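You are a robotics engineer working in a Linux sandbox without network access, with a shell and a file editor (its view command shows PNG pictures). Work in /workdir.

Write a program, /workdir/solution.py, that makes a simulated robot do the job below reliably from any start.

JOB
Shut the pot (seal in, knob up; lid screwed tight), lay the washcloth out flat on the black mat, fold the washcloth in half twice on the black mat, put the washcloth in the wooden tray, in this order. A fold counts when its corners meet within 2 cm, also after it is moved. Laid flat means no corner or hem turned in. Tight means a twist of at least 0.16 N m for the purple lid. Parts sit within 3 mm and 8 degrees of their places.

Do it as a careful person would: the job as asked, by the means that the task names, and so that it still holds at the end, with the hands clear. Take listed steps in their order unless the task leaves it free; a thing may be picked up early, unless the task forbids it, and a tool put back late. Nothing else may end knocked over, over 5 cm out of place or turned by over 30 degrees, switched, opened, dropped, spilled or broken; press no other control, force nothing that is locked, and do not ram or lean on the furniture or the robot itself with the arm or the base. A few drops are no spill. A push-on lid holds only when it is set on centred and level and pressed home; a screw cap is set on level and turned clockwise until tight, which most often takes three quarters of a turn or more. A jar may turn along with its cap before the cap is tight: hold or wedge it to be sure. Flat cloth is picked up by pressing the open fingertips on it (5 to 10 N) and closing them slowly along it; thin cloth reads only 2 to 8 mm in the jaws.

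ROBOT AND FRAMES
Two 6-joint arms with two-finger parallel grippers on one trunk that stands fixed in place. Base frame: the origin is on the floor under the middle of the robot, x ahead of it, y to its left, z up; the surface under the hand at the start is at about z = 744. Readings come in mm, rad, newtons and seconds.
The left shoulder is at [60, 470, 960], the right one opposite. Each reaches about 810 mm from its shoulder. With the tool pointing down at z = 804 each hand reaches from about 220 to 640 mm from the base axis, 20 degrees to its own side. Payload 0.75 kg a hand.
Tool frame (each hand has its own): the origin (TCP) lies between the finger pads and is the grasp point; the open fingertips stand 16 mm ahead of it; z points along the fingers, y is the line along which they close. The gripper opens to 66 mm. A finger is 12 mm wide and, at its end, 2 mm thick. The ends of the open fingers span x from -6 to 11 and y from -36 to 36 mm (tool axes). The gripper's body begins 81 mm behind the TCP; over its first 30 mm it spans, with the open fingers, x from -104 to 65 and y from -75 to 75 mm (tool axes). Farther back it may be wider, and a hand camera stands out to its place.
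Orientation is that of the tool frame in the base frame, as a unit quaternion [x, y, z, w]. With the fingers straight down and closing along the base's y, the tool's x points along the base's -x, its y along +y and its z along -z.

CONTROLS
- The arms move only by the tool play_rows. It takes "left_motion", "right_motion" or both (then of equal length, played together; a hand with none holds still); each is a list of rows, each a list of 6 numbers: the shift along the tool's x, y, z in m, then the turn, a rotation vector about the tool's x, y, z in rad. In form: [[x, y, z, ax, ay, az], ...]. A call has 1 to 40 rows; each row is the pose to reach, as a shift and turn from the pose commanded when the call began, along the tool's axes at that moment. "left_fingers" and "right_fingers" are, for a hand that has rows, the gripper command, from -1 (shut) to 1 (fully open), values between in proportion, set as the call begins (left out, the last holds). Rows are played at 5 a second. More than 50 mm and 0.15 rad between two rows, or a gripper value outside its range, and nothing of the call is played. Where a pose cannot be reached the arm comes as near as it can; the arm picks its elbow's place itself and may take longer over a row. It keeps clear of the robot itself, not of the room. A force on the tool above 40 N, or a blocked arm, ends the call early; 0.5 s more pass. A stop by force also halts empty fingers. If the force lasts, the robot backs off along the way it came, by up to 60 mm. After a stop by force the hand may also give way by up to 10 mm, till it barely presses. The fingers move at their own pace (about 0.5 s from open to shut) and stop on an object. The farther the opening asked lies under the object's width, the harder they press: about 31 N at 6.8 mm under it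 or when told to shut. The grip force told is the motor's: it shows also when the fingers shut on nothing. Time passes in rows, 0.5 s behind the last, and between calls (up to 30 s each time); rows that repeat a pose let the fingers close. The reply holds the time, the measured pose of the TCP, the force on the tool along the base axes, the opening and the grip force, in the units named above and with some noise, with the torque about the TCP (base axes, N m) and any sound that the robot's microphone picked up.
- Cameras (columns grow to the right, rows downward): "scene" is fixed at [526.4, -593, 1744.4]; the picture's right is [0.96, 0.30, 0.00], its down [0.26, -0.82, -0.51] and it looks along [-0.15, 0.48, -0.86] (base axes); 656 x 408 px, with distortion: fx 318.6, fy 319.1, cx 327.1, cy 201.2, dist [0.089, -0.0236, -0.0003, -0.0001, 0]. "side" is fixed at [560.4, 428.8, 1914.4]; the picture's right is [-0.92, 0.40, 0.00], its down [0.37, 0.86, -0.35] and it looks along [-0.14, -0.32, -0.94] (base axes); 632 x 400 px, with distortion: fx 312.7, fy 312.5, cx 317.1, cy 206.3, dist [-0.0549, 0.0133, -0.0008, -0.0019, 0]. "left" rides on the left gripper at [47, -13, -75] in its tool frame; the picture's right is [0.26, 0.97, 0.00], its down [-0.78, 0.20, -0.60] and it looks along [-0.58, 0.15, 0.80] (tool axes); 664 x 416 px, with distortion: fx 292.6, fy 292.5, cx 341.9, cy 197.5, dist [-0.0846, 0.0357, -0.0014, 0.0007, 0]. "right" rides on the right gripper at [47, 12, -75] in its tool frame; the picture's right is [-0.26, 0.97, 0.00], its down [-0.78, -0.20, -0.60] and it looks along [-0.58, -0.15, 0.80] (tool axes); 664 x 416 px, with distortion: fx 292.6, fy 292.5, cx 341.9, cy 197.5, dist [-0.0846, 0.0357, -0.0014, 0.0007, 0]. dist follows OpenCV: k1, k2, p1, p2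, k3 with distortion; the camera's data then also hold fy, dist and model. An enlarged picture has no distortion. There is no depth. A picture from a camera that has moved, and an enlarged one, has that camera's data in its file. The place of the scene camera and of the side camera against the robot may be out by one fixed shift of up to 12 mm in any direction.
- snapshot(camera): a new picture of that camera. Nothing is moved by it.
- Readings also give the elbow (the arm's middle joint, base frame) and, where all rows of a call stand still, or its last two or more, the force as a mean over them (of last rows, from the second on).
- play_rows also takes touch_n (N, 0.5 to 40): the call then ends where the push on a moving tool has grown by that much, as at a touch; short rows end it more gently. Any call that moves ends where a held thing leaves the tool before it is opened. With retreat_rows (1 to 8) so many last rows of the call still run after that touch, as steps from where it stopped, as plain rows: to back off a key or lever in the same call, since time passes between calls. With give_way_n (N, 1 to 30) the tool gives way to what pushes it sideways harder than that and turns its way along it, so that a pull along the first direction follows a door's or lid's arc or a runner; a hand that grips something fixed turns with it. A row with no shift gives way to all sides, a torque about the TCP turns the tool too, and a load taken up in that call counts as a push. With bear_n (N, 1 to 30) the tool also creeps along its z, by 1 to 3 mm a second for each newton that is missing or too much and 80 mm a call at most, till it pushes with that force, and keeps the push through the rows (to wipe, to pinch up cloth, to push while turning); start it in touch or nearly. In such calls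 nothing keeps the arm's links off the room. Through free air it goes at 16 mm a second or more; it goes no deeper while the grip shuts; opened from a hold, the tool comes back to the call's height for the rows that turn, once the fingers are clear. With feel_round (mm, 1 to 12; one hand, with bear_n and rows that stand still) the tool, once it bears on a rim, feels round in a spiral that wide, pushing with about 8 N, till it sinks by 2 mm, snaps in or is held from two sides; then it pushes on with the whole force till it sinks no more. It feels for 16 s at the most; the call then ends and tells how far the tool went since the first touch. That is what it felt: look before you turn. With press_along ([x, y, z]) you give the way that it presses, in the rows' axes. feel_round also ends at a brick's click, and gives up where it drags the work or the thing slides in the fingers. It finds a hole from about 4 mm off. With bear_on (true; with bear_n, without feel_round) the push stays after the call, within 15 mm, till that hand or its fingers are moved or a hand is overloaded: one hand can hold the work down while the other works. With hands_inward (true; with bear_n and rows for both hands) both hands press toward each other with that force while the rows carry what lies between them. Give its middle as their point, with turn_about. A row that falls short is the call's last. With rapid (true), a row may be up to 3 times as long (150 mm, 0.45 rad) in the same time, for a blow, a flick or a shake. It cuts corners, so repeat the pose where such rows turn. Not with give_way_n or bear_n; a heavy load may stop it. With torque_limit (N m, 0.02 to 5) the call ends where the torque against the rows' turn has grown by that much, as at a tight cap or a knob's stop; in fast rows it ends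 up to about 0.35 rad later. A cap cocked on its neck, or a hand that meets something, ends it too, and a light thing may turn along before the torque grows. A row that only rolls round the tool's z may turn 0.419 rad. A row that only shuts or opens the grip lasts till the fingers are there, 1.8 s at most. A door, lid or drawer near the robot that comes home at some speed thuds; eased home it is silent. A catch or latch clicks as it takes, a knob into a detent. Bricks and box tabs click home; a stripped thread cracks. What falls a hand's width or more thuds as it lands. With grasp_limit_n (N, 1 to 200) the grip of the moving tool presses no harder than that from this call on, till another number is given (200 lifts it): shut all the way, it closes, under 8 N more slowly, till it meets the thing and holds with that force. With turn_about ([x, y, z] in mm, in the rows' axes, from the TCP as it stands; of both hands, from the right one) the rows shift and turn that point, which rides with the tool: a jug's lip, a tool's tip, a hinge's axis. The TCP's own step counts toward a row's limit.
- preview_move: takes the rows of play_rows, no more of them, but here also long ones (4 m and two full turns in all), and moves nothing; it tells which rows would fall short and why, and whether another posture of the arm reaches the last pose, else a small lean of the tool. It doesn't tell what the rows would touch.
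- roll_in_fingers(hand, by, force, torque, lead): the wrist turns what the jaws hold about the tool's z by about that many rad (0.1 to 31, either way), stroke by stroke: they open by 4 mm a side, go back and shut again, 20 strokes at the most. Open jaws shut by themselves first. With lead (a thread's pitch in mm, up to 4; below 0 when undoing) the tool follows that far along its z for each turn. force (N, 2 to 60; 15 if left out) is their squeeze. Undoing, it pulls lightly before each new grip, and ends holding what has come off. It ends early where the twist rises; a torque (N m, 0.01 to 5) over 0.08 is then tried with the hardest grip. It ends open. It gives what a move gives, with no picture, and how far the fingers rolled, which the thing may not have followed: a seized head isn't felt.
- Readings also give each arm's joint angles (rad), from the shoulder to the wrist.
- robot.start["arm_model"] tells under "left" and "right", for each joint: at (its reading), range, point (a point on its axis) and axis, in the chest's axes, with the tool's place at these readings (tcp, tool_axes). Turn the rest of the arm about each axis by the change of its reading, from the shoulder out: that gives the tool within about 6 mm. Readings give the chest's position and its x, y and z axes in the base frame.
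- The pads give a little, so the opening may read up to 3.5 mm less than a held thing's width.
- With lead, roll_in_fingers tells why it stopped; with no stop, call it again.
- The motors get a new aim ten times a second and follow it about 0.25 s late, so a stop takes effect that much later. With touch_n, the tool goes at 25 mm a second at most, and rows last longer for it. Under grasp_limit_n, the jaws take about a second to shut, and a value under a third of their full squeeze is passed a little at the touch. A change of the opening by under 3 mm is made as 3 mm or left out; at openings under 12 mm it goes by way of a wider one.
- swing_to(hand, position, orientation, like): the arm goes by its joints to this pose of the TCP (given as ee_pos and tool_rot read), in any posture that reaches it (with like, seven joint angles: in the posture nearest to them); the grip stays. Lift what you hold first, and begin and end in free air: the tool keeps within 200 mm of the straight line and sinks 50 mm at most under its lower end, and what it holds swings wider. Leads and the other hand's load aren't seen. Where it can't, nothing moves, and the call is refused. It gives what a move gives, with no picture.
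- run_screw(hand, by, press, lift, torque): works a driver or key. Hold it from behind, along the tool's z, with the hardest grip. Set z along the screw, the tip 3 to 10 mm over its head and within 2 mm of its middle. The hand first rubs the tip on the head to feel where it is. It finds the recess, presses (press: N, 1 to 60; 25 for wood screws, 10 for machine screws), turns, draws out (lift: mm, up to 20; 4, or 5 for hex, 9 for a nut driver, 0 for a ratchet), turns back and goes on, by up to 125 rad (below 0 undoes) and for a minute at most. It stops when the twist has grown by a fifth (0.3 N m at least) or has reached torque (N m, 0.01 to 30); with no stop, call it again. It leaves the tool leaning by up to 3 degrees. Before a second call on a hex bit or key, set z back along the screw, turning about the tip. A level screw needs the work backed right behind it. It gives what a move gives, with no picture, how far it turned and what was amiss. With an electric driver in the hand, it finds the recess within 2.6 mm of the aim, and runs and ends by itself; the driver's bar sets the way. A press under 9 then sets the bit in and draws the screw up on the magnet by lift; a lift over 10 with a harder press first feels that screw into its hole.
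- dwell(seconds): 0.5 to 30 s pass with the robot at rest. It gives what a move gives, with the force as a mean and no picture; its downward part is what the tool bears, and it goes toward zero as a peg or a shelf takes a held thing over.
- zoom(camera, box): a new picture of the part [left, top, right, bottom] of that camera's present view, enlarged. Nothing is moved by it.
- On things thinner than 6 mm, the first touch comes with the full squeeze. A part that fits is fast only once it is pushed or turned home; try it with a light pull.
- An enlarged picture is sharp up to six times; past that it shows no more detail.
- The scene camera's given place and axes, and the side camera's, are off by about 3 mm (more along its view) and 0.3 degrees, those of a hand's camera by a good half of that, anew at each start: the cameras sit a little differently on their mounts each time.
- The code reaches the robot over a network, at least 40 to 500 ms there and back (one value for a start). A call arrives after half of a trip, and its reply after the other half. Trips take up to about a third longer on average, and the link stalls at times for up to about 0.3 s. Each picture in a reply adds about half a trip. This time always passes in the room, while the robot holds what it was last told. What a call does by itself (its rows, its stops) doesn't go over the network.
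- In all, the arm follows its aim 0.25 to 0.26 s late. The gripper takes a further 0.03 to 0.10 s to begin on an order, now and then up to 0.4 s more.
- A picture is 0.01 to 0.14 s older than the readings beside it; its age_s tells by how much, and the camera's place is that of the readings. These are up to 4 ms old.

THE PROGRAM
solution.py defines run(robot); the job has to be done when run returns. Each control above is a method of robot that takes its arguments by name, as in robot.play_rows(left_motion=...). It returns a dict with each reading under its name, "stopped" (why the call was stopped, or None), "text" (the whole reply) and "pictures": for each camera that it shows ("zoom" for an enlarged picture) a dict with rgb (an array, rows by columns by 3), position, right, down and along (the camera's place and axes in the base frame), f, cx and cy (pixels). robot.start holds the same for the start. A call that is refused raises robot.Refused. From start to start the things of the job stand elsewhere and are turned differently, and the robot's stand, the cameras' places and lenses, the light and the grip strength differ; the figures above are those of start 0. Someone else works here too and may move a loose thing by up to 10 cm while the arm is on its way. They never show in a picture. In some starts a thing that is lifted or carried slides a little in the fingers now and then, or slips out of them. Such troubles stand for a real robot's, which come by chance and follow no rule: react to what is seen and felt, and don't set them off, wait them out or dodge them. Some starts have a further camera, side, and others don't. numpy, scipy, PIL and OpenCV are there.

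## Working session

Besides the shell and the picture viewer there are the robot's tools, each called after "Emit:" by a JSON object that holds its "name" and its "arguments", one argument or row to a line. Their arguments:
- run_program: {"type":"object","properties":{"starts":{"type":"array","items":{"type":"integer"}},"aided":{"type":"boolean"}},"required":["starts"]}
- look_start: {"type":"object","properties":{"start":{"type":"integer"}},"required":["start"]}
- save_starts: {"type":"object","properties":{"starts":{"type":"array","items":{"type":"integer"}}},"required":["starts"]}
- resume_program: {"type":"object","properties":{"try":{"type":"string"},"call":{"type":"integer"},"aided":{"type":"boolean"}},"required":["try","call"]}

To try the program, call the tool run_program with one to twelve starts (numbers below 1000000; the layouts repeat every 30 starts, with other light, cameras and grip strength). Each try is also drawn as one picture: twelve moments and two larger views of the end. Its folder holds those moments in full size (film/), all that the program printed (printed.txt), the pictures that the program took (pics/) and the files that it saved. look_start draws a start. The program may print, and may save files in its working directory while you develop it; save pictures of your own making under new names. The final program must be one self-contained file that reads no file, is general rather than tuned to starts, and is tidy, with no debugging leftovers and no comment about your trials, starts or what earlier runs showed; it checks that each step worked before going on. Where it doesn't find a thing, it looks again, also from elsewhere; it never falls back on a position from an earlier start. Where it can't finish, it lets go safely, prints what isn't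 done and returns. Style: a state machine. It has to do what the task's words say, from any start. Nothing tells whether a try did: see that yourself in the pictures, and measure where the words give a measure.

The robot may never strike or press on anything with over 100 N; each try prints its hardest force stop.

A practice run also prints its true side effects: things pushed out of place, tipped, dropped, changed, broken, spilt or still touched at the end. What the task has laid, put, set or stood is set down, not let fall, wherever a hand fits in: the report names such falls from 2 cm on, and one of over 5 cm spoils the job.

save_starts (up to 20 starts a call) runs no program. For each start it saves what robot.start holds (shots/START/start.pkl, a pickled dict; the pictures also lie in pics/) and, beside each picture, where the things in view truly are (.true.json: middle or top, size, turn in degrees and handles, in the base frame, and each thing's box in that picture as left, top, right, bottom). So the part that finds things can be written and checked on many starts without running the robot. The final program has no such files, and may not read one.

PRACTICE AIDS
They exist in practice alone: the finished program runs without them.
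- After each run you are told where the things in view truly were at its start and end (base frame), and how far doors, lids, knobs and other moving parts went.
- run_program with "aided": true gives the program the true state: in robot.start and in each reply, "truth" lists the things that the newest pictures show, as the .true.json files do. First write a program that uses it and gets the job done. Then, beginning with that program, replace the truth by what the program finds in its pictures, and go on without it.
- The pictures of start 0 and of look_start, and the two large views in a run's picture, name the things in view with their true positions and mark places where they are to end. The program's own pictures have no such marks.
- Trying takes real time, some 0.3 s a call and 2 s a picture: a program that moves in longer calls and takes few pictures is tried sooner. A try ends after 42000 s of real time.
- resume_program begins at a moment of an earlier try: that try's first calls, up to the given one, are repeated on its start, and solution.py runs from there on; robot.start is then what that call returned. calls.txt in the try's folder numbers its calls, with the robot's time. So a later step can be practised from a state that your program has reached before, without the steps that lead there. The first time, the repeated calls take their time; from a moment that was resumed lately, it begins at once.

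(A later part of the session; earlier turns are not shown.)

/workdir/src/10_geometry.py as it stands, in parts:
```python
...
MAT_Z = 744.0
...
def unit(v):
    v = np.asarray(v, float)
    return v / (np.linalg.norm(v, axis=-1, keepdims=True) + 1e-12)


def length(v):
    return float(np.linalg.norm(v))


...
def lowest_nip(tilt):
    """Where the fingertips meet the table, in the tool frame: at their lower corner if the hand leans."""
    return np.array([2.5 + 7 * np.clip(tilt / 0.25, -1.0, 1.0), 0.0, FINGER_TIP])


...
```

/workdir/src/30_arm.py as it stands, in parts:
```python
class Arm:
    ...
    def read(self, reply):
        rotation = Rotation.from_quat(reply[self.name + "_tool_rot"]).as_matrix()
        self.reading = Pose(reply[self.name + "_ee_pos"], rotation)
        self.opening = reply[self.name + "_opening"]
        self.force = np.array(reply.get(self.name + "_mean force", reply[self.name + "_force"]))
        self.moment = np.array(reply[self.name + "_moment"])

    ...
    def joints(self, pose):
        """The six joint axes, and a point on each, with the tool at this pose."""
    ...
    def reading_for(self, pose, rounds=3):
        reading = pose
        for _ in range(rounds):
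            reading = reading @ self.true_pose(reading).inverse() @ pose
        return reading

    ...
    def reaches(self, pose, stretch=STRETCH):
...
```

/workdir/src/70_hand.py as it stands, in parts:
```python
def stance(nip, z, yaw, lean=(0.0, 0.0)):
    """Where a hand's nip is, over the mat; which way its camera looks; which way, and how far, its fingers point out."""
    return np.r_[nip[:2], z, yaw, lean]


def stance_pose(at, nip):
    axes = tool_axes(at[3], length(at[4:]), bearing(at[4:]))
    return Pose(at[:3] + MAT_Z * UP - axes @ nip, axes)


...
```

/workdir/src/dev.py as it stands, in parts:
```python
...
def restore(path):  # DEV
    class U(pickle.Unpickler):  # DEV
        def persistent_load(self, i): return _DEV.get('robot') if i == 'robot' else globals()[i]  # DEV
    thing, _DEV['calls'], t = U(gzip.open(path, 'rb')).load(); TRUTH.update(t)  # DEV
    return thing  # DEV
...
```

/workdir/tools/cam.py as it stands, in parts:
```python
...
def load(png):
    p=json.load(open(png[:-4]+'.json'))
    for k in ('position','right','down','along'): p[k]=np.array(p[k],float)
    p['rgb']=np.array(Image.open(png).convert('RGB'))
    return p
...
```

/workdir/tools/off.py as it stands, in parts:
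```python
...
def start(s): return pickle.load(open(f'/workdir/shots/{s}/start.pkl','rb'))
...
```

Emit:
{"name": "run_program", "arguments": {
  "starts": [90,93,94,95,96,98,99,101,72,103,107,113],
  "aided": true
}}

```text
start 90: the program ran to its end; ended at 445 s after 266 calls; force stops 0; side effects: none; picture: runs/192_start90/film.png
truly, at the start (base frame, mm): body butter pot middle [329.0, 371.0, 766.0], turned -95.0 degrees; white seal middle [411.0, 619.0, 746.0], turned 43.0 degrees; purple lid middle [316.0, 464.0, 750.0], turned -130.0 degrees; washcloth middle [558.0, 479.0, 757.0], its own corners [[566.0, 471.0, 741.0], [602.0, 387.0, 741.0], [498.0, 544.0, 741.0], [534.0, 623.0, 746.0]], 30% lying open; black mat top [490.0, 50.0, 744.0], turned -90.0 degrees; cloth tray top [495.0, -364.0, 746.0], turned -90.0 degrees
truly, at the end (base frame, mm): body butter pot middle [329.0, 371.0, 766.0], turned -95.0 degrees; white seal middle [411.0, 619.0, 746.0], turned 43.0 degrees; purple lid middle [316.0, 464.0, 750.0], turned -130.0 degrees; washcloth middle [445.0, -366.0, 751.0], its own corners [[521.0, -299.0, 749.0], [504.0, -286.0, 748.0], [507.0, -291.0, 751.0], [506.0, -293.0, 760.0]], 26% lying open; black mat top [490.0, 50.0, 744.0], turned -90.0 degrees; cloth tray top [495.0, -364.0, 746.0], turned -90.0 degrees; wooden tray middle [495.0, -364.0, 754.0], turned -90.0 degrees
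stretch: the cloth is out of reach
Done.

start 93: the program ran to its end; ended at 1302 s after 784 calls; force stops 0; side effects: none; picture: runs/192_start93/film.png
truly, at the start (base frame, mm): body butter pot middle [446.0, 355.0, 766.0], turned 69.0 degrees; white seal middle [415.0, 537.0, 746.0], turned -52.0 degrees; purple lid middle [506.0, 480.0, 751.0], turned 1.0 degrees; washcloth middle [615.0, 383.0, 757.0], its own corners [[627.0, 353.0, 745.0], [673.0, 286.0, 741.0], [544.0, 415.0, 745.0], [616.0, 527.0, 743.0]], 33% lying open; black mat top [590.0, 0.0, 744.0], turned -90.0 degrees; cloth tray top [541.0, -382.0, 746.0], turned -90.0 degrees
truly, at the end (base frame, mm): body butter pot middle [446.0, 355.0, 766.0], turned 69.0 degrees; white seal middle [415.0, 537.0, 746.0], turned -52.0 degrees; purple lid middle [500.0, 468.0, 750.0], turned -23.0 degrees; washcloth middle [543.0, -4.0, 747.0], its own corners [[378.0, -122.0, 765.0], [648.0, -141.0, 764.0], [700.0, 128.0, 761.0], [417.0, 133.0, 745.0]], 90% lying open; black mat top [590.0, 0.0, 744.0], turned -90.0 degrees; cloth tray top [541.0, -382.0, 746.0], turned -90.0 degrees
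stretch: the cloth slipped or the hand was stopped
look_into_tray: the folds have come apart
trail: the cloth slipped or the hand was stopped
trail: the cloth is out of reach
look_into_tray: the cloth does not lie within the tray
judge_cloth: the cloth is out of reach

start 94: the program ran to its end; ended at 284 s after 188 calls; force stops 0; side effects: none; picture: runs/192_start94/film.png
truly, at the start (base frame, mm): body butter pot middle [427.0, 305.0, 766.0], turned -95.0 degrees; white seal middle [426.0, 435.0, 746.0], turned -159.0 degrees; purple lid middle [394.0, 519.0, 750.0], turned 163.0 degrees; washcloth middle [620.0, 347.0, 768.0], its own corners [[623.0, 352.0, 741.0], [646.0, 258.0, 741.0], [559.0, 393.0, 741.0], [629.0, 464.0, 743.0]], 22% lying open; black mat top [540.0, 0.0, 744.0], turned -90.0 degrees; cloth tray top [533.0, -401.0, 746.0], turned -90.0 degrees
truly, at the end (base frame, mm): body butter pot middle [427.0, 305.0, 766.0], turned -95.0 degrees; white seal middle [426.0, 435.0, 746.0], turned -159.0 degrees; purple lid middle [394.0, 519.0, 750.0], turned 163.0 degrees; washcloth middle [484.0, -396.0, 750.0], its own corners [[549.0, -324.0, 747.0], [552.0, -321.0, 749.0], [551.0, -322.0, 751.0], [553.0, -329.0, 747.0]], 26% lying open; black mat top [540.0, 0.0, 744.0], turned -90.0 degrees; cloth tray top [533.0, -401.0, 746.0], turned -90.0 degrees; wooden tray middle [533.0, -401.0, 754.0], turned -90.0 degrees
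Done.

start 95: the program ran to its end; ended at 776 s after 462 calls; force stops 0; side effects: none; picture: runs/192_start95/film.png
truly, at the start (base frame, mm): body butter pot middle [383.0, 323.0, 766.0], turned -111.0 degrees; white seal middle [490.0, 379.0, 746.0], turned 61.0 degrees; purple lid middle [498.0, 569.0, 750.0], turned 11.0 degrees; washcloth middle [660.0, 394.0, 758.0], its own corners [[692.0, 398.0, 742.0], [715.0, 313.0, 741.0], [614.0, 452.0, 741.0], [624.0, 523.0, 741.0]], 30% lying open; black mat top [590.0, 50.0, 744.0], turned -90.0 degrees; cloth tray top [661.0, -351.0, 746.0], turned -107.0 degrees
truly, at the end (base frame, mm): body butter pot middle [383.0, 323.0, 766.0], turned -111.0 degrees; white seal middle [490.0, 379.0, 746.0], turned 61.0 degrees; purple lid middle [498.0, 569.0, 750.0], turned 11.0 degrees; washcloth middle [610.0, -330.0, 750.0], its own corners [[692.0, -275.0, 748.0], [692.0, -284.0, 747.0], [695.0, -280.0, 750.0], [695.0, -278.0, 748.0]], 26% lying open; black mat top [590.0, 50.0, 744.0], turned -90.0 degrees; cloth tray top [661.0, -351.0, 746.0], turned -107.0 degrees
fold_twice: the hand did not get to the cloth
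judge_cloth: from close by the cloth does not look as it did
judge_cloth: from close by the cloth does not look as it did
Done.

start 96: the program ran to its end; ended at 1323 s after 702 calls; force stops 2, the hardest at 48 N; side effects: washcloth is still touched; picture: runs/192_start96/film.png
truly, at the start (base frame, mm): body butter pot middle [339.0, 287.0, 766.0], turned 37.0 degrees; white seal middle [325.0, 370.0, 746.0], turned 32.0 degrees; purple lid middle [331.0, 462.0, 750.0], turned 60.0 degrees; washcloth middle [572.0, 396.0, 761.0], its own corners [[605.0, 395.0, 743.0], [622.0, 312.0, 747.0], [533.0, 378.0, 741.0], [511.0, 536.0, 752.0]], 26% lying open; black mat top [490.0, 0.0, 744.0], turned -90.0 degrees; cloth tray top [465.0, -400.0, 746.0], turned -85.0 degrees
truly, at the end (base frame, mm): body butter pot middle [339.0, 287.0, 766.0], turned 37.0 degrees; white seal middle [325.0, 370.0, 746.0], turned 32.0 degrees; purple lid middle [331.0, 462.0, 750.0], turned 60.0 degrees; washcloth middle [488.0, -41.0, 755.0], its own corners [[393.0, 18.0, 745.0], [369.0, 70.0, 766.0], [559.0, -80.0, 746.0], [570.0, -171.0, 760.0]], 47% lying open; black mat top [490.0, 0.0, 744.0], turned -90.0 degrees; cloth tray top [465.0, -400.0, 746.0], turned -85.0 degrees; wooden tray middle [465.0, -400.0, 754.0], turned -85.0 degrees
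stretch: the cloth slipped or the hand was stopped
stretch: the fingers got no hold of the cloth
fold_twice: the finger did not get under the cloth
fold_twice: the finger did not get under the cloth

start 98: the program ran to its end; ended at 1310 s after 582 calls; force stops 1, the hardest at 51 N; side effects: none; picture: runs/192_start98/film.png
truly, at the start (base frame, mm): body butter pot middle [383.0, 267.0, 766.0], turned -100.0 degrees; white seal middle [280.0, 385.0, 746.0], turned -117.0 degrees; purple lid middle [347.0, 530.0, 750.0], turned -71.0 degrees; washcloth middle [474.0, 392.0, 758.0], its own corners [[512.0, 395.0, 743.0], [551.0, 297.0, 748.0], [422.0, 443.0, 741.0], [424.0, 530.0, 748.0]], 29% lying open; black mat top [440.0, 0.0, 744.0], turned -90.0 degrees; cloth tray top [482.0, -371.0, 746.0], turned -93.0 degrees
truly, at the end (base frame, mm): body butter pot middle [383.0, 267.0, 766.0], turned -100.0 degrees; white seal middle [280.0, 385.0, 746.0], turned -117.0 degrees; purple lid middle [347.0, 530.0, 750.0], turned -71.0 degrees; washcloth middle [461.0, 15.0, 746.0], its own corners [[327.0, -139.0, 745.0], [297.0, 138.0, 750.0], [590.0, 175.0, 745.0], [617.0, -120.0, 745.0]], 98% lying open; black mat top [440.0, 0.0, 744.0], turned -90.0 degrees; cloth tray top [482.0, -371.0, 746.0], turned -93.0 degrees
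lay: the cloth slipped or the hand was stopped
fold_once: the first fold is not neat
fold_twice: the finger did not get under the cloth

start 99: the program ran to its end; ended at 1336 s after 727 calls; force stops 0; side effects: washcloth is still touched; picture: runs/192_start99/film.png
truly, at the start (base frame, mm): body butter pot middle [306.0, 319.0, 766.0], turned -93.0 degrees; white seal middle [394.0, 351.0, 746.0], turned 6.0 degrees; purple lid middle [368.0, 487.0, 750.0], turned 169.0 degrees; washcloth middle [550.0, 413.0, 762.0], its own corners [[563.0, 410.0, 741.0], [593.0, 322.0, 746.0], [496.0, 465.0, 741.0], [568.0, 547.0, 744.0]], 24% lying open; black mat top [490.0, 50.0, 744.0], turned -90.0 degrees; cloth tray top [534.0, -301.0, 746.0], turned -90.0 degrees
truly, at the end (base frame, mm): body butter pot middle [306.0, 319.0, 766.0], turned -93.0 degrees; white seal middle [394.0, 351.0, 746.0], turned 6.0 degrees; purple lid middle [368.0, 487.0, 750.0], turned 169.0 degrees; washcloth middle [566.0, 49.0, 752.0], its own corners [[638.0, 179.0, 765.0], [463.0, 84.0, 745.0], [609.0, -122.0, 760.0], [485.0, -28.0, 745.0]], 38% lying open; black mat top [490.0, 50.0, 744.0], turned -90.0 degrees; cloth tray top [534.0, -301.0, 746.0], turned -90.0 degrees; wooden tray middle [534.0, -301.0, 754.0], turned -90.0 degrees
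judge_cloth: from close by the cloth does not look as it did
look_into_tray: the cloth does not lie within the tray
fold_twice: the second fold is not neat

start 101: the program ran to its end; ended at 497 s after 301 calls; force stops 0; side effects: none; picture: runs/192_start101/film.png
truly, at the start (base frame, mm): body butter pot middle [298.0, 301.0, 766.0], turned -161.0 degrees; white seal middle [233.0, 428.0, 746.0], turned 97.0 degrees; purple lid middle [333.0, 467.0, 750.0], turned -138.0 degrees; washcloth middle [534.0, 377.0, 756.0], its own corners [[569.0, 379.0, 746.0], [573.0, 287.0, 741.0], [475.0, 414.0, 741.0], [500.0, 529.0, 744.0]], 29% lying open; black mat top [440.0, 0.0, 744.0], turned -90.0 degrees; cloth tray top [498.0, -369.0, 746.0], turned -84.0 degrees
truly, at the end (base frame, mm): body butter pot middle [298.0, 301.0, 766.0], turned -161.0 degrees; white seal middle [233.0, 428.0, 746.0], turned 97.0 degrees; purple lid middle [333.0, 467.0, 750.0], turned -138.0 degrees; washcloth middle [462.0, -371.0, 750.0], its own corners [[520.0, -293.0, 749.0], [525.0, -301.0, 749.0], [528.0, -295.0, 752.0], [525.0, -293.0, 750.0]], 26% lying open; black mat top [440.0, 0.0, 744.0], turned -90.0 degrees; cloth tray top [498.0, -369.0, 746.0], turned -84.0 degrees; wooden tray middle [498.0, -369.0, 754.0], turned -84.0 degrees
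lay: the cloth slipped or the hand was stopped
stretch: the cloth slipped or the hand was stopped
Done.

start 72: the program ran to its end; ended at 1097 s after 626 calls; force stops 0; side effects: none; picture: runs/192_start72/film.png
truly, at the start (base frame, mm): body butter pot middle [391.0, 278.0, 766.0], turned 90.0 degrees; white seal middle [386.0, 436.0, 746.0], turned -82.0 degrees; purple lid middle [470.0, 508.0, 750.0], turned -61.0 degrees; washcloth middle [575.0, 326.0, 755.0], its own corners [[622.0, 331.0, 745.0], [620.0, 248.0, 741.0], [535.0, 310.0, 741.0], [547.0, 486.0, 742.0]], 36% lying open; black mat top [540.0, 0.0, 744.0], turned -90.0 degrees; cloth tray top [584.0, -380.0, 746.0], turned -85.0 degrees
truly, at the end (base frame, mm): body butter pot middle [391.0, 278.0, 766.0], turned 90.0 degrees; white seal middle [386.0, 436.0, 746.0], turned -82.0 degrees; purple lid middle [470.0, 508.0, 750.0], turned -61.0 degrees; washcloth middle [524.0, -389.0, 750.0], its own corners [[572.0, -306.0, 760.0], [570.0, -301.0, 749.0], [567.0, -298.0, 748.0], [575.0, -308.0, 747.0]], 26% lying open; black mat top [540.0, 0.0, 744.0], turned -90.0 degrees; cloth tray top [584.0, -380.0, 746.0], turned -85.0 degrees; wooden tray middle [584.0, -380.0, 754.0], turned -85.0 degrees
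fold_twice: the second fold is not neat
fold_twice: the second fold is not neat
trail: from close by the cloth does not look as it did
Done.

start 103: the program ran to its end; ended at 336 s after 188 calls; force stops 0; side effects: none; picture: runs/192_start103/film.png
truly, at the start (base frame, mm): body butter pot middle [354.0, 429.0, 766.0], turned 7.0 degrees; white seal middle [268.0, 482.0, 746.0], turned -109.0 degrees; purple lid middle [355.0, 527.0, 750.0], turned 66.0 degrees; washcloth middle [579.0, 408.0, 762.0], its own corners [[604.0, 407.0, 741.0], [662.0, 328.0, 750.0], [494.0, 432.0, 742.0], [527.0, 526.0, 741.0]], 29% lying open; black mat top [490.0, 50.0, 744.0], turned -90.0 degrees; cloth tray top [493.0, -357.0, 746.0], turned -98.0 degrees
truly, at the end (base frame, mm): body butter pot middle [354.0, 429.0, 766.0], turned 7.0 degrees; white seal middle [268.0, 482.0, 746.0], turned -109.0 degrees; purple lid middle [355.0, 527.0, 750.0], turned 66.0 degrees; washcloth middle [444.0, -355.0, 750.0], its own corners [[522.0, -299.0, 749.0], [523.0, -300.0, 747.0], [525.0, -299.0, 758.0], [524.0, -295.0, 750.0]], 26% lying open; black mat top [490.0, 50.0, 744.0], turned -90.0 degrees; cloth tray top [493.0, -357.0, 746.0], turned -98.0 degrees; wooden tray middle [493.0, -357.0, 754.0], turned -98.0 degrees
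Done.

start 107: the program ran to its end; ended at 784 s after 463 calls; force stops 0; side effects: none; picture: runs/192_start107/film.png
truly, at the start (base frame, mm): body butter pot middle [381.0, 340.0, 766.0], turned 1.0 degrees; white seal middle [367.0, 270.0, 746.0], turned -107.0 degrees; purple lid middle [412.0, 439.0, 750.0], turned 103.0 degrees; washcloth middle [634.0, 390.0, 760.0], its own corners [[635.0, 375.0, 741.0], [657.0, 295.0, 741.0], [556.0, 441.0, 741.0], [628.0, 523.0, 742.0]], 27% lying open; black mat top [540.0, 0.0, 744.0], turned -90.0 degrees; cloth tray top [494.0, -378.0, 746.0], turned -89.0 degrees; wooden tray middle [494.0, -378.0, 754.0], turned -89.0 degrees
truly, at the end (base frame, mm): body butter pot middle [381.0, 340.0, 766.0], turned 1.0 degrees; white seal middle [367.0, 270.0, 746.0], turned -107.0 degrees; purple lid middle [412.0, 439.0, 750.0], turned 103.0 degrees; washcloth middle [461.0, -378.0, 751.0], its own corners [[528.0, -307.0, 753.0], [531.0, -313.0, 747.0], [527.0, -304.0, 749.0], [527.0, -302.0, 751.0]], 26% lying open; black mat top [540.0, 0.0, 744.0], turned -90.0 degrees; cloth tray top [494.0, -378.0, 746.0], turned -89.0 degrees; wooden tray middle [494.0, -378.0, 754.0], turned -89.0 degrees
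fold_twice: the second fold is not neat
stretch: the cloth is out of reach
Done.

start 113: the program ran to its end; ended at 574 s after 343 calls; force stops 0; side effects: none; picture: runs/192_start113/film.png
truly, at the start (base frame, mm): body butter pot middle [316.0, 413.0, 766.0], turned -118.0 degrees; white seal middle [238.0, 442.0, 746.0], turned -86.0 degrees; purple lid middle [277.0, 526.0, 750.0], turned -117.0 degrees; washcloth middle [508.0, 464.0, 760.0], its own corners [[530.0, 458.0, 741.0], [565.0, 387.0, 741.0], [420.0, 462.0, 742.0], [456.0, 606.0, 743.0]], 32% lying open; black mat top [440.0, 100.0, 744.0], turned -90.0 degrees; cloth tray top [457.0, -309.0, 746.0], turned -98.0 degrees
truly, at the end (base frame, mm): body butter pot middle [316.0, 413.0, 766.0], turned -118.0 degrees; white seal middle [238.0, 442.0, 746.0], turned -86.0 degrees; purple lid middle [277.0, 526.0, 750.0], turned -117.0 degrees; washcloth middle [408.0, -297.0, 750.0], its own corners [[490.0, -238.0, 749.0], [480.0, -237.0, 759.0], [482.0, -232.0, 755.0], [487.0, -235.0, 752.0]], 27% lying open; black mat top [440.0, 100.0, 744.0], turned -90.0 degrees; cloth tray top [457.0, -309.0, 746.0], turned -98.0 degrees; wooden tray middle [457.0, -309.0, 754.0], turned -98.0 degrees
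trail: the cloth is out of reach
stretch: the cloth slipped or the hand was stopped
Done.
```

```bash
cd /workdir && python3 tools/br.py 192
```

```text
192_start101 T S L !76(r the hand was stopped) T S !127(r the hand was stopped) T S L.98 
   F1@197 T[-3,-4,0]t[-3,2,0] F2@219 T[-9,10,5] n2 n2 T[-8,10,0]t[-2,2,-1]B[-2,10,2] =12.8 [152 141 154 145] ST@270 T[-5,8,0]t[-3,2,-2]B[3,6,3] =9.4 [154 148 151 150] s-7,0 END steps 4 497s
192_start103 T S L.97 
   F1@84 T[-1,-1,-4]t[-3,0,-7] F2@106 T[-7,8,8] n2 n2 T[-7,9,2]t[-1,3,-8]B[-9,12,10] =18.1 [143 141 150 148] ST@157 T[-1,1,2]t[-1,4,-8]B[2,1,11] =11.2 [150 148 148 150] s-2,-1 END steps 4 336s
192_start107 T S L.98 
   F1@85 T[-3,2,-4]t[-2,1,-1] F2@107 T[-1,0,6] n4 n2 T[-5,7,4]t[-7,5,0]B[2,-3,5] =12.2 [150 148 150 158] !158(econd fold is not neat) T T T T T S !299( cloth is out of reach) T S L.98 
   F1@359 T[-2,-6,-1]t[-2,6,-1] F2@381 T[-9,13,2] n19 n4 T[-14,16,-2]t[-2,5,-2]B[-13,13,2] =23.4 [143 135 150 152] ST@432 T[-4,9,2]t[-1,5,-2]B[-3,6,6] =12.4 [148 145 148 148] s2,3 END steps 4 784s
192_start113 T T !55( cloth is out of reach) T S !89(r the hand was stopped) T S L.58 L.35 T S L.98 
   F1@239 T[0,0,-5]t[-5,2,-5] F2@261 T[-5,3,2] n8 n6 T[-4,3,2]t[-4,1,-6]B[-4,1,13] =13.6 [141 139 149 139] ST@312 T[-3,3,3]t[2,5,-4]B[-10,1,10] =14.2 [154 142 140 146] s10,5 END steps 4 574s
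192_start72 T S L.98 
   F1@84 T[-4,-1,0]t[-2,-3,-2] F2@106 T[-16,7,4] n20 n19 T[-21,17,2]t[-2,-2,-1]B[-11,13,3] =27.1 [146 135 153 155] !157(econd fold is not neat) T T T S L.98 g.98 
   F1@278 T[-3,-5,-1]t[-2,3,-1] F2@300 T[-11,19,2] n2 n2 T[-18,22,-5]t[-2,3,-2]B[-11,22,-2] =28.9 [140 142 155 158] !351(econd fold is not neat) T T !388(oes not look as it did) T T S L.98 
   F1@480 T[1,-6,-10]t[2,3,-13] F2@502 T[-10,13,3] n2 n19 T[-12,16,0]t[0,2,-10]B[-11,7,12] =20.0 [142 134 155 149] ST@553 T[-6,11,1]t[-1,5,-11]B[-2,4,13] =14.5 [148 149 153 152] s-10,13 TIDY T[-6,11,1]t[-2,5,-11]B[-2,4,13] =14.5 [147 147 155 152] s-9,13 TIDY T[-7,10,1]t[-1,5,-11]B[-3,3,13] =14.5 [148 148 155 151] s-8,12 TIDY T[-8,10,1]t[-2,5,-11]B[-3,2,13] =15.3 [148 148 155 151] s-9,14 END steps 4 1097s
192_start90 T T S !93( cloth is out of reach) T S L.98 
   F1@162 T[-4,3,-4]t[-4,5,-12] F2@184 T[-15,8,-2] n20 n20 T[-23,14,-2]t[-1,0,-11]B[-18,7,11] =27.0 [146 148 153 150] ST@235 T[-17,13,-1]t[1,2,-9]B[-15,6,11] =21.4 [147 148 148 147] s0,-4 END steps 4 445s
192_start93 T S !52(r the hand was stopped) T T S L.94 g.94 g.94 L.96 g.96 
   F1@175 T[-2,0,-3]t[0,8,-9] F2@197 T[4,0,3] n4 n4 T[0,5,2]t[-3,8,-8]B[9,-5,11] =16.2 [152 148 146 151] ST@248 T[-2,9,1]t[-3,37,-7]B[-3,-30,8] =39.6 [148 150 144 155] s14,35 TIDY T[-2,2,-2]t[-3,31,-8]B[-4,-29,8] =32.6 [149 150 145 150] s16,28 TIDY T[-3,0,-2]t[-3,19,-21]B[-5,-19,21] =29.9 [147 153 146 130] s16,18 !324( folds have come apart) T T !374(r the hand was stopped) T !390( cloth is out of reach) T T T S L.93 L.98 g.98 
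   F1@551 T[-1,-1,-1]t[-3,1,-1] F2@573 T[-14,5,5] n17 n16 T[-20,14,7]t[-2,4,-1]B[-10,3,5] =25.4 [142 145 151 152] ST@624 T[-17,16,6]t[-3,29,0]B[-9,-18,4] =35.0 [144 148 145 164] s-5,42 TIDY T[-21,6,8]t[-2,23,2]B[-10,-17,7] =25.5 [148 148 147 153] s2,31 TIDY T[-27,0,12]t[1,12,3]B[-12,-11,20] =29.5 [145 151 148 148] !682(ot lie within the tray) T T S L.89 !776( cloth is out of reach) HALT judge_cloth 1302s
192_start94 T S L.98 
   F1@84 T[-2,-6,-14]t[-2,0,-1] F2@106 T[-6,5,7] n11 n2 T[-11,13,0]t[-1,1,-3]B[-9,13,4] =17.2 [147 143 149 149] ST@157 T[-4,5,0]t[1,1,-2]B[-2,7,4] =8.3 [147 150 150 151] s-7,1 END steps 4 284s
192_start95 T S L.97 
   F1@85 T[0,-3,-4]t[-2,-2,-5] F2@107 !122(d not get to the cloth) L.47 L.33 T S L.72 !228(oes not look as it did) !239(oes not look as it did) T S L.94 g.94 g.94 L.97 g.96 
   F1@358 T[-2,-2,0]t[-2,0,-1] F2@380 T[-9,16,-1] n2 n2 T[-16,19,-1]t[-2,1,-2]B[-11,17,2] =24.9 [145 131 150 151] ST@431 T[0,9,1]t[0,2,-2]B[3,4,3] =9.1 [151 144 146 148] s-5,-3 END steps 4 776s
192_start96 T S !52(r the hand was stopped) T T S !139(t no hold of the cloth) T S L.85 L.86 L.97 g.98 
   F1@257 T[-1,1,-7]t[0,6,-2] F2@279 !300(ot get under the cloth) T S L.49 T S L.44 T S L.96 g.97 
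   F1@514 T[-1,-5,0]t[3,12,-15] F2@536 !557(ot get under the cloth) T S L.44 T T T S HALT stretch 1323s
192_start98 T S L !79(r the hand was stopped) T T S L.99 g.98 L.95 T S L.99 
   F1@273 T[-17,-11,-3]t[2,-7,-1] !295(first fold is not neat) T S L.85 L.98 g.98 
   F1@401 T[0,2,-15]t[5,11,-12] F2@423 !444(ot get under the cloth) L.58 T S L.95 g.92 g.92 L.96 HALT judge_cloth 1308s
192_start99 T S L.80 !79(oes not look as it did) L.89 T S L.93 g.95 g.95 
   F1@193 T[4,0,-2]t[-1,6,1] F2@215 T[-6,6,-1] n15 n18 T[-12,9,-6]t[8,3,1]B[-13,-1,3] =16.2 [141 142 149 139] ST@266 T[-11,10,5]t[-3,22,11]B[1,-19,0] =31.8 [142 133 146 149] s-13,35 TIDY T[-10,2,0]t[-6,20,14]B[4,-20,0] =26.1 [142 135 146 144] s4,24 TIDY T[-13,0,-10]t[-6,16,18]B[5,-9,-1] =30.4 [143 136 147 140] !342(ot lie within the tray) T T S L.93 g.91 g.88 L.93 g.92 g.94 L.95 g.95 
   F1@573 T[2,-8,-14]t[3,2,-21] F2@595 T[-7,9,6] n2 n2 T[-7,9,3]t[-3,3,-13]B[-6,5,18] =19.6 [144 132 146 133] !646(econd fold is not neat) T T S L HALT lay 1335s
```

```bash
cd /workdir; for s in 101:76 101:127 113:89 93:52 96:52 98:79 93:374; do echo == $s; grep -B5 "^\[${s#*:} .*TROUBLE" runs/192_start${s%:*}/log.txt | grep -v "cloth \[\[" | cut -c1-200; done
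```

```text
== 101:76
[75 121s] checkpoint 075_lay
[76 123s]    stopped: stopped in row 3 (left hand): the held thing left the tool; the commanded pose is now the measured one
[76 123s]    told: {'stopped in row 3 (left hand)': 'the held thing left the tool; the commanded pose is now the measured one'}
[76 123s]   carried left 0.0 [508.4  54.   49.4] off [-202.6  -86.  -270.6] yaw -90.0 tilt 16.67
[76 123s]   carried right 1.7 [ 601.8 -152.6   57.5] off [-109.2  -12.6 -262.5] yaw -90.0 tilt 19.43
[76 123s] TROUBLE lay the cloth slipped or the hand was stopped
== 101:127
[127 218s]    stopped: stopped in row 4 (right hand): the held thing left the tool; the commanded pose is now the measured one
[127 218s]    told: {'stopped in row 4 (right hand)': 'the held thing left the tool; the commanded pose is now the measured one'}
[127 218s]   carried left 2.0 [599.8 145.2  75.7] off [ 334.8   -5.3 -204.3] yaw -0.92 tilt 22.0
[127 218s]   carried right 0.7 [345.6 -28.4  65. ] off [  80.6  137.1 -215. ] yaw 169.93 tilt 2.11
[127 218s] TROUBLE stretch the cloth slipped or the hand was stopped
== 113:89
[89 154s]    stopped: stopped in row 4 (right hand): the held thing left the tool; the commanded pose is now the measured one
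[89 154s]    told: {'stopped in row 4 (right hand)': 'the held thing left the tool; the commanded pose is now the measured one'}
[89 154s]   carried left 2.4 [552.  185.1  74.1] off [ 287.   -48.7 -205.9] yaw -26.63 tilt 4.17
[89 154s]   carried right 0.0 [419.6 -78.4  66.1] off [ 154.6  -20.3 -213.9] yaw 176.05 tilt 3.44
[89 154s] TROUBLE stretch the cloth slipped or the hand was stopped
== 93:52
[52 89s]    stopped: stopped in row 4 (right hand): the held thing left the tool; the commanded pose is now the measured one
[52 89s]    told: {'stopped in row 4 (right hand)': 'the held thing left the tool; the commanded pose is now the measured one'}
[52 89s]   carried left 2.5 [648.  134.1  65.2] off [ 318.   -11.1 -214.8] yaw 10.2 tilt 35.38
[52 89s]   carried right 0.0 [405.5 -44.4  60.1] off [  75.5  109.1 -219.9] yaw 129.17 tilt 2.99
[52 89s] TROUBLE stretch the cloth slipped or the hand was stopped
== 96:52
[49 80s]   landed right [287.5  30.3   1.2] off [0.8 4.1 3.1] yaw 96.8 lean [3.8 0.5] roll 4.0 [-5.4 -6.6 13.7]
[50 86s]   shut right 18.2 moved [-1.1  4.   2.9] roll 3.71 [-7. -9. 15.]
[52 92s]   carried left 1.8 [269.9 163.3 278.9] off [-0.8  0.8 -1.1] yaw 17.9 tilt 0.51
[52 92s]   carried right 0.0 [ 270.9 -165.1  281.6] off [ 0.2 -1.9  1.6] yaw 96.8 tilt 1.09
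[52 92s] TROUBLE stretch the cloth slipped or the hand was stopped
== 98:79
[77 175s]   carried right 1.8 [ 692.7 -107.7  320.4] off [-18.3  32.3   0.4] yaw -90.0 tilt 63.6
[79 178s]    stopped: stopped in row 3 (left hand): the arm was blocked; the commanded pose is now the measured one
[79 178s]    told: {'stopped in row 3 (left hand)': 'the arm was blocked; the commanded pose is now the measured one'}
[79 178s]   carried left 1.8 [688.9 103.2 296.6] off [347.9 -36.8 288.6] yaw -129.55 tilt 58.88
[79 178s]   carried right 1.8 [ 687.4 -104.   294.6] off [346.4  36.  286.6] yaw -48.66 tilt 60.17
[79 178s] TROUBLE lay the cloth slipped or the hand was stopped
== 93:374
[372 601s]   shut left 2.3 moved [ 4.8 -3.5  2. ] roll 4.4 [-4.   7.   9.3]
[374 603s]    stopped: stopped in row 3 (left hand): the held thing left the tool; the commanded pose is now the measured one
[374 603s]    told: {'stopped in row 3 (left hand)': 'the held thing left the tool; the commanded pose is now the measured one'}
[374 603s]   carried left 0.0 [476.5 -12.6  77.1] off [ -49.6   26.  -322.9] yaw 4.6 tilt 28.0
[374 603s] TROUBLE trail the cloth slipped or the hand was stopped
```

```bash
cd /workdir && for s in 90:93 107:299 113:55 93:390 96:300 98:444 95:122; do echo == $s; grep -B6 "^\[${s#*:} .*TROUBLE" runs/192_start${s%:*}/log.txt | cut -c1-230; done
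```

```text
== 90:93
[86 147s]   carried right 2.0 [ 270.8 -104.7  276.6] off [-0.6 -0.6 -3.4] yaw 0.93 tilt 0.64
[86 147s]   carried left 1.7 [270.4 203.7 280. ] off [-1.1  1.6  0. ] yaw -132.09 tilt 0.85
[87 152s]   carried right 2.0 [ 609.6 -102.2   21.2] off [-1.8  1.9  1.2] yaw 0.93 tilt 29.24
[87 152s]   carried left 1.7 [606.2 199.5  16. ] off [-5.2 -2.6 -4. ] yaw -132.09 tilt 12.77
[93 159s] view area 0.28 [([538, -109], 88, 1.0, [96, 84]), ([516, -15], 92, 0.7, [36, 54])]
[93 159s] cloth [[539, -108, 8], [523, -9, 1], [604, 200, 28], [620, 171, 22]] open 0.32 top 30.0 pairs 101 all 315
[93 159s] TROUBLE stretch the cloth is out of reach
== 107:299
[292 508s]   carried right 2.3 [ 305.1 -144.   279.5] off [-4.9  0.5 -0.5] yaw 22.99 tilt 0.24
[292 508s]   carried left 2.2 [305.8 128.3 278.2] off [-4.1 -3.2 -1.8] yaw -186.99 tilt 0.04
[293 512s]   carried right 2.2 [ 646.8 -140.2   19.6] off [-3.1  4.3 -0.4] yaw 22.99 tilt 32.3
[293 512s]   carried left 2.2 [646.8 130.9  20.7] off [-3.1 -0.6  0.7] yaw -186.99 tilt 35.52
[299 519s] view area 0.44 []
[299 519s] cloth [[548, 123, 18], [588, -144, 15], [584, -173, 8], [526, 97, 6]] open 0.49 top 25.0 pairs 36 all 298
[299 519s] TROUBLE stretch the cloth is out of reach
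== 113:55
[51 76s] sheet [466.8  93.7] sides [245.4 104.  230.  129.3] fill 1.237 gaps [ 8.3 25.   1.3  9.6] share 0.382 blunt [19. 11. 51. 48.] turn 40.58
[51 76s] STATE judge_cloth 2
[51 76s] STATE trail 2
[52 78s] checkpoint 052_trail
[55 85s] view area 0.16 []
[55 85s]   close look left [574.5  64.1] [ 7.6 -5.3] err [45.  67.8]
[55 85s] TROUBLE trail the cloth is out of reach
== 93:390
[386 616s] sheet [493.7 -27.1] sides [215.5  28.2 250.3 171.8] fill 1.003 gaps [17.3 25.  15.9  6.9] share 0.246 blunt [10. 23. 41. 15.] turn 14.31
[386 616s] STATE judge_cloth 11
[386 616s] STATE trail 6
[387 618s] checkpoint 387_trail
[390 626s] view area 0.16 []
[390 626s]   close look right [620.7 -46.1] [12.1  2.4] err [81.8 37.5]
[390 626s] TROUBLE trail the cloth is out of reach
== 96:300
[294 542s]   landed right [325.1  83.9   1.5] off [2.5 3.8 2.3] yaw 92.02 lean [4.8 5.9] roll 4.62 [ -7.8 -14.1  11. ]
[295 543s]   shut right 2.5 moved [7.2 3.4 2.9] roll 4.87 [ -6.  -10.9   9.4]
[296 543s] cloth [[467, -195, 8], [462, 87, 3], [463, 103, 1], [466, -194, 1]] open 0.49 top 15.0 pairs 16 all 298
[297 545s]   carried right 2.2 [331.5  87.8  61.5] off [-0.8  0.4 -0.5] yaw 92.02 tilt 36.24
[300 552s]    stopped: stopped in row 6 (left hand): the force on the tool passed its limit at 48 N (the readings are from after the stop) (hand on the other arm); the commanded pose is now the measured one
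[300 552s]    told: {'stopped in row 6 (left hand)': 'the force on the tool passed its limit at 48 N (the readings are from after the stop) (hand on the other arm); the commanded pose is now the measured one'}
[300 552s] TROUBLE fold_twice the finger did not get under the cloth
== 98:444
[438 980s]   landed right [321.8  73.8   1.5] off [ 4.4  3.5 -0.5] yaw 90.14 lean [5.  5.7] roll 4.87 [ -5.7 -11.3   8. ]
[439 982s]   shut right 2.4 moved [9.  2.1 0.5] roll 4.89 [-3.  -5.   8.1]
[440 982s] cloth [[455, -208, 16], [453, 72, 13], [462, 87, 1], [456, -206, 1]] open 0.51 top 16.0 pairs 21 all 295
[441 985s]   carried right 2.4 [329.9  75.   58.2] off [-0.9 -0.9 -3.8] yaw 90.14 tilt 35.76
[444 993s]    stopped: stopped in row 8 (left hand): the force on the tool passed its limit at 51 N (the readings are from after the stop) (hand on the other arm); the commanded pose is now the measured one
[444 993s]    told: {'stopped in row 8 (left hand)': 'the force on the tool passed its limit at 51 N (the readings are from after the stop) (hand on the other arm); the commanded pose is now the measured one'}
[444 993s] TROUBLE fold_twice the finger did not get under the cloth
== 95:122
[117 195s] view area 0.07 [([549, 135], 99, 1.0, [30, 42])]
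[117 195s] cloth [[537, -157, 1], [537, -154, 5], [548, 131, 6], [542, 140, 1]] open 0.52 top 14.0 pairs 12 all 297
[117 195s]   close look left [544.7 137.8] [1.9 2.9] err [4.9 0.5]
[120 200s] view area 0.10 [([495, 138], 91, 1.0, [78, 84])]
[120 200s]   close look right [400.4 139.6] [0.5 2.5] err [-140.8    1.9]
[122 204s]    told: {'right hand out of reach, approached as far as the arm can': 'row 8 (row 8: joint 2 at its end (1 is at the shoulder); short by 4.0 mm and 0.0 rad)'}
[122 204s] TROUBLE fold_twice the hand did not get to the cloth
```

```bash
cd /workdir && for f in runs/19[2]*/log.txt runs/183*/log.txt; do awk -v f=$(dirname $f) '/STATE fold_twice/{s=1} s&&/carried right/{line=$0; s=0; w=1; next} w&&/(shut left|TROUBLE)/{print f, substr(line,1,120), substr($0,12,50); w=0}' $f; done | sed 's/runs.//; s/carried right//; s/off \[[^]]*\]//' | sort -k2 | awk '{$1=$1};1' | cut -c1-150
```

```text
192_start94 [124 205s] 2.5 [364. 78.5 55. ] yaw 94.03 tilt 37.11 shut left 2.5 off [ 0.5 0.6 -0.4]
192_start72 [124 222s] 2.3 [357.6 94.4 58.1] yaw 93.1 tilt 37.54 shut left 2.7 off [ 1.6 0.6 -0.2]
192_start103 [124 239s] 2.2 [335.2 130.7 57.4] yaw 91.89 tilt 42.9 shut left 3.1 off [-0.2 -0.6 2.2]
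192_start107 [125 208s] 2.2 [350.6 79.5 57.1] yaw 90.88 tilt 37.59 shut left 3.1 off [ 2.1 -0.1 3.1]
192_start95 [140 232s] 2.3 [ 711. -132. 318.2] yaw 90.0 tilt 66.36 shut left 1.8 moved [ 4.6 -7.2 3. ] roll 3.44 [
192_start90 [202 363s] 2.0 [331. 134. 56.4] yaw 92.68 tilt 44.57 shut left 2.6 off [ 0.2 -0.1 -0.6]
183_start42 [209 437s] 2.1 [365.5 87. 56.5] yaw 91.2 tilt 37.16 shut left 2.4 off [-1.9 -0.3 -2.2]
183_start34 [215 338s] 2.2 [366.5 72.2 57.5] yaw 91.95 tilt 37.69 shut left 2.6 off [4.8 7. 1.6]
192_start93 [215 372s] 2.1 [413.1 71.7 51.6] yaw 90.13 tilt 44.1 shut left 2.5 off [1.2 2.7 1.7]
183_start43 [222 367s] 2.2 [337.1 134.4 56.9] yaw 88.89 tilt 42.53 shut left 2.5 off [ 0.5 -0.2 -0.5]
183_start37 [226 378s] 2.3 [355.8 77.1 57.7] yaw 92.05 tilt 37.52 shut left 2.3 off [-0.9 0.3 -0.6]
192_start99 [233 435s] 2.0 [337.2 117.9 54.5] yaw 84.27 tilt 40.6 shut left 2.4 off [5.4 1.4 3.5]
183_start39 [234 385s] 2.0 [335.9 122. 56.9] yaw 90.49 tilt 40.73 shut left 2.6 off [-0.1 -0.7 -0.1]
183_start45 [234 472s] 1.9 [330.4 143.4 54.6] yaw 89.9 tilt 42.38 shut left 2.7 off [ 0.6 0. -0.5]
192_start101 [237 415s] 2.3 [331. 80.5 58.1] yaw 91.01 tilt 37.49 shut left 2.6 off [-0.2 2. -2. ]
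183_start44 [245 457s] 2.1 [336.9 136.1 59.8] yaw 90.0 tilt 41.26 shut left 2.9 off [-0.2 -0.9 1.7]
183_start47 [250 425s] 2.1 [352.1 80.2 61.3] yaw 91.92 tilt 39.47 shut left 2.5 off [-1. -1.1 -0.6]
192_start113 [279 496s] 2.1 [335.9 172.6 57.6] yaw 90.0 tilt 46.25 shut left 3.5 off [3.4 1.5 0.6]
192_start96 [297 545s] 2.2 [331.5 87.8 61.5] yaw 92.02 tilt 36.24 TROUBLE fold_twice the finger did not get under th
192_start72 [318 578s] 2.3 [356.7 92.1 56.3] yaw 90.0 tilt 37.25 shut left 2.3 off [-1.9 1.7 -2.5]
183_start32 [332 538s] 1.9 [337.3 139.9 59. ] yaw 92.32 tilt 42.88 shut left 2.5 off [-2.5 -1.1 -0.1]
183_start36 [335 590s] 2.2 [330.9 91.3 58.4] yaw 90.4 tilt 35.92 shut left 2.5 off [-1.5 0.4 -0. ]
183_start41 [342 599s] 2.5 [334.1 76.7 58.8] yaw 91.79 tilt 39.4 shut left 2.5 off [-1.5 0.4 -0.7]
183_start30 [350 598s] 2.0 [330.6 136.6 54.8] yaw 91.97 tilt 43.66 shut left 2.7 off [-1.8 -1.7 -0.2]
192_start95 [398 696s] 2.3 [416.8 128.5 58.4] yaw 89.77 tilt 46.19 shut left 2.6 off [-0.6 -0.9 -0.8]
192_start107 [399 705s] 1.8 [350.4 85.6 59.1] yaw 92.25 tilt 39.08 shut left 2.5 off [-0.1 1.4 -1.2]
183_start34 [435 706s] 2.2 [369.5 72.6 56.8] yaw 87.35 tilt 39.13 shut left 2.7 off [1.7 2.3 0.9]
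192_start98 [441 985s] 2.4 [329.9 75. 58.2] yaw 90.14 tilt 35.76 TROUBLE fold_twice the finger did not get under th
183_start43 [458 752s] 2.1 [336.2 142. 57.2] yaw 90.48 tilt 42.62 shut left 2.2 off [-0.2 0.5 -0.5]
192_start72 [520 949s] 1.9 [360.6 95.6 56.7] yaw 90.44 tilt 39.33 shut left 2.7 off [-1.6 -1. -0.6]
192_start96 [554 1037s] 2.0 [330.6 89.9 57.7] yaw 90.79 tilt 35.79 TROUBLE fold_twice the finger did not get under t
183_start42 [563 1269s] 2.1 [368.6 88.5 56.8] yaw 88.79 tilt 38.88 shut left 2.4 off [-3.1 -1.9 -0.6]
183_start34 [567 930s] 2.0 [360.1 62.9 56.9] yaw 95.95 tilt 37.44 shut left 1.7 off [-0.6 -2.1 0.6]
192_start93 [591 985s] 2.0 [407.3 86.6 55.4] yaw 91.3 tilt 44.02 shut left 2.5 off [-1. -2.3 0.8]
192_start99 [613 1138s] 2.0 [340.2 119.9 52.4] yaw 87.84 tilt 40.79 shut left 2.7 off [-1. -0.6 0.2]
183_start43 [721 1189s] 2.2 [333.8 135.8 56.9] yaw 90.0 tilt 42.43 shut left 2.4 off [ 0.9 -0.3 -0.4]
183_start34 [737 1215s] 1.9 [368.4 76.6 59.2] yaw 93.11 tilt 39.47 shut left 2.7 off [ 0.9 2.6 -1.6]
```

```bash
cd /workdir && H=330 python3 tools/at.py 192_96:301:trouble 192_98:445:trouble; cat tools/at.py
```

```text
# at.py RUN:call[:kind[:count]] ... : last dumps before that call -> viz/a.png
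import cv2,glob,numpy as np,re,sys,os
H=int(os.environ.get('H',230)); W=int(os.environ.get('WW',1300)); tiles=[]
for a in sys.argv[1:]:
    r,n,*k=a.split(':'); r=r.replace('_','_start') if 'start' not in r else r
    fs=[f for f in sorted(glob.glob(f'/workdir/runs/{r}/d*{k[0] if k else ""}*.jpg')) if int(re.search(r'/d(\d+)',f)[1])<=int(n)][-int(k[1] if len(k)>1 else 1):]
    for f in fs:
        i=cv2.imread(f); i=cv2.resize(i,(int(i.shape[1]*H/i.shape[0]),H))[:,:W]; cv2.putText(i,r.replace('start','')+' '+f.split('/')[-1][:-4],(2,12),0,.42,(0,0,255)); tiles.append(i)
rows=[[]]
for t in tiles:
    if sum(x.shape[1] for x in rows[-1])+t.shape[1]>W: rows.append([])
    rows[-1].append(t)
rows=[np.hstack(r) for r in rows if r]; w=max(r.shape[1] for r in rows)
cv2.imwrite('/workdir/viz/a.png',np.vstack([np.pad(r,((0,0),(0,w-r.shape[1]),(0,0))) for r in rows]))
```

View /workdir/viz/a.png

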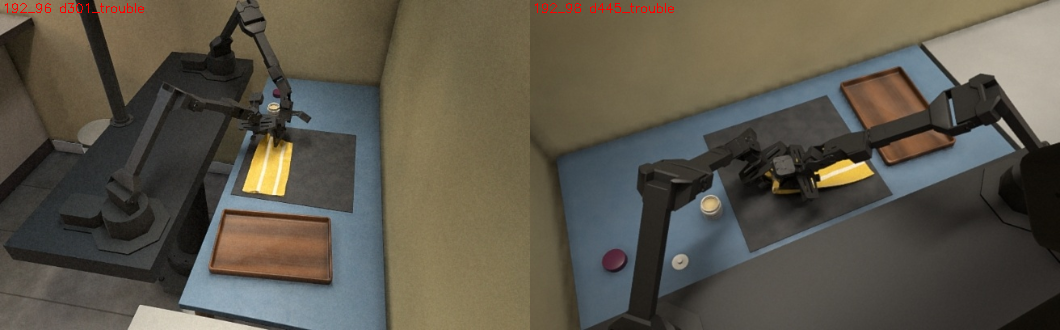

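```bash
cd /workdir && cat tools/off.py && ls runs/192_start96/ck_* | tr '\n' ' ' | sed 's/runs.192_start96.//g' && python3 - <<'E'
exec(open("/workdir/tools/off.py").read())
job,st=restore('/workdir/runs/192_start96/ck_280_fold_twice.pkl')
h=job.cloth.right; arm=h.arm; h.nip=lowest_nip(0.1)
import pickle
s=pickle.load(open(sorted(__import__('glob').glob('/workdir/shots/*/start.pkl'))[0],'rb')); print(s['arm_model']['right']['range'])
for p in ([331,88],[331,135],[365,78],[410,72]):
  for lean in ([.22,.58],[.3,.65],[.3,.75],[.36,.75],[.2,.75],[.1,.7],[0,.7]):
    pose=stance_pose(stance(p,62,np.radians(92),lean),h.nip)
    r=arm.reading_for(pose,1); axes,points=arm.joints(r); elbow,span=points[2:4]-arm.shoulder
    body=pose.p+arm.BODY@pose.R.T
    print(p,lean,arm.reaches(pose),'span %.0f elb z %.0f back %.0f bend %.2f ax %.2f roll %.2f body %.0f'%(length(span),elbow[2],elbow[:2]@unit(span[:2]),np.arccos(axes[3]@axes[5]),axes[4]@axes[1],np.arccos(axes[4]@r.R[:,1]),body[:,2].min()-MAT_Z))
E
```

```text
# offline access to the solution's code
import glob, pickle, numpy as np
src=''.join(open(f).read() for f in ['/workdir/src/10_geometry.py','/workdir/src/dev.py']+sorted(glob.glob('/workdir/src/[2-8]*.py')))
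exec(compile(src,'sol','exec'))
_DEV['quiet']=True
def start(s): return pickle.load(open(f'/workdir/shots/{s}/start.pkl','rb'))
def runpics(d):
    out={}
    for n,r in pickle.load(open(d+'/pics.pkl','rb')).items():
        if r['rgb'] is None: continue
        p=Picture(dict(rgb=cv2.imdecode(r['rgb'],1),position=r['pose'][0],right=r['pose'][1][:,0],down=r['pose'][1][:,1],along=r['pose'][1][:,2],f=r['focal'][0],fy=r['focal'][1],cx=r['centre'][0],cy=r['centre'][1],dist=r['distortion']),r['table_colour'])
        p.camera=r['camera']; p.truth=r['truth']; p.number=n
        if r.get('tool'): p.tool=Pose(*r['tool'])
        if r.get('hidden') is not None: p.hidden=cv2.imdecode(r['hidden'],0).astype(np.float32)
        out[n]=p
    return out
ck_021_find_cloth.pkl ck_027_trail.pkl ck_042_stretch.pkl ck_062_find_cloth.pkl ck_069_trail.pkl ck_087_find_cloth.pkl ck_094_trail.pkl ck_109_stretch.pkl ck_144_find_cloth.pkl ck_151_trail.pkl ck_166_stretch.pkl ck_190_lay.pkl ck_217_lay.pkl ck_235_lay.pkl ck_245_groom.pkl ck_258_fold_once.pkl ck_280_fold_twice.pkl ck_306_find_cloth.pkl ck_313_trail.pkl ck_328_stretch.pkl ck_352_lay.pkl ck_362_trail.pkl ck_377_stretch.pkl ck_428_lay.pkl ck_439_trail.pkl ck_454_stretch.pkl ck_487_lay.pkl ck_498_groom.pkl ck_515_fold_once.pkl ck_537_fold_twice.pkl ck_563_find_cloth.pkl ck_570_trail.pkl ck_585_stretch.pkl ck_627_lay.pkl ck_638_trail.pkl ck_656_find_cloth.pkl ck_663_trail.pkl ck_681_find_cloth.pkl ck_688_trail.pkl Traceback (most recent call last):
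  File "<stdin>", line 2, in <module>
  File "sol", line 148, in restore
  File "sol", line 147, in persistent_load
KeyError: 'Job'
```

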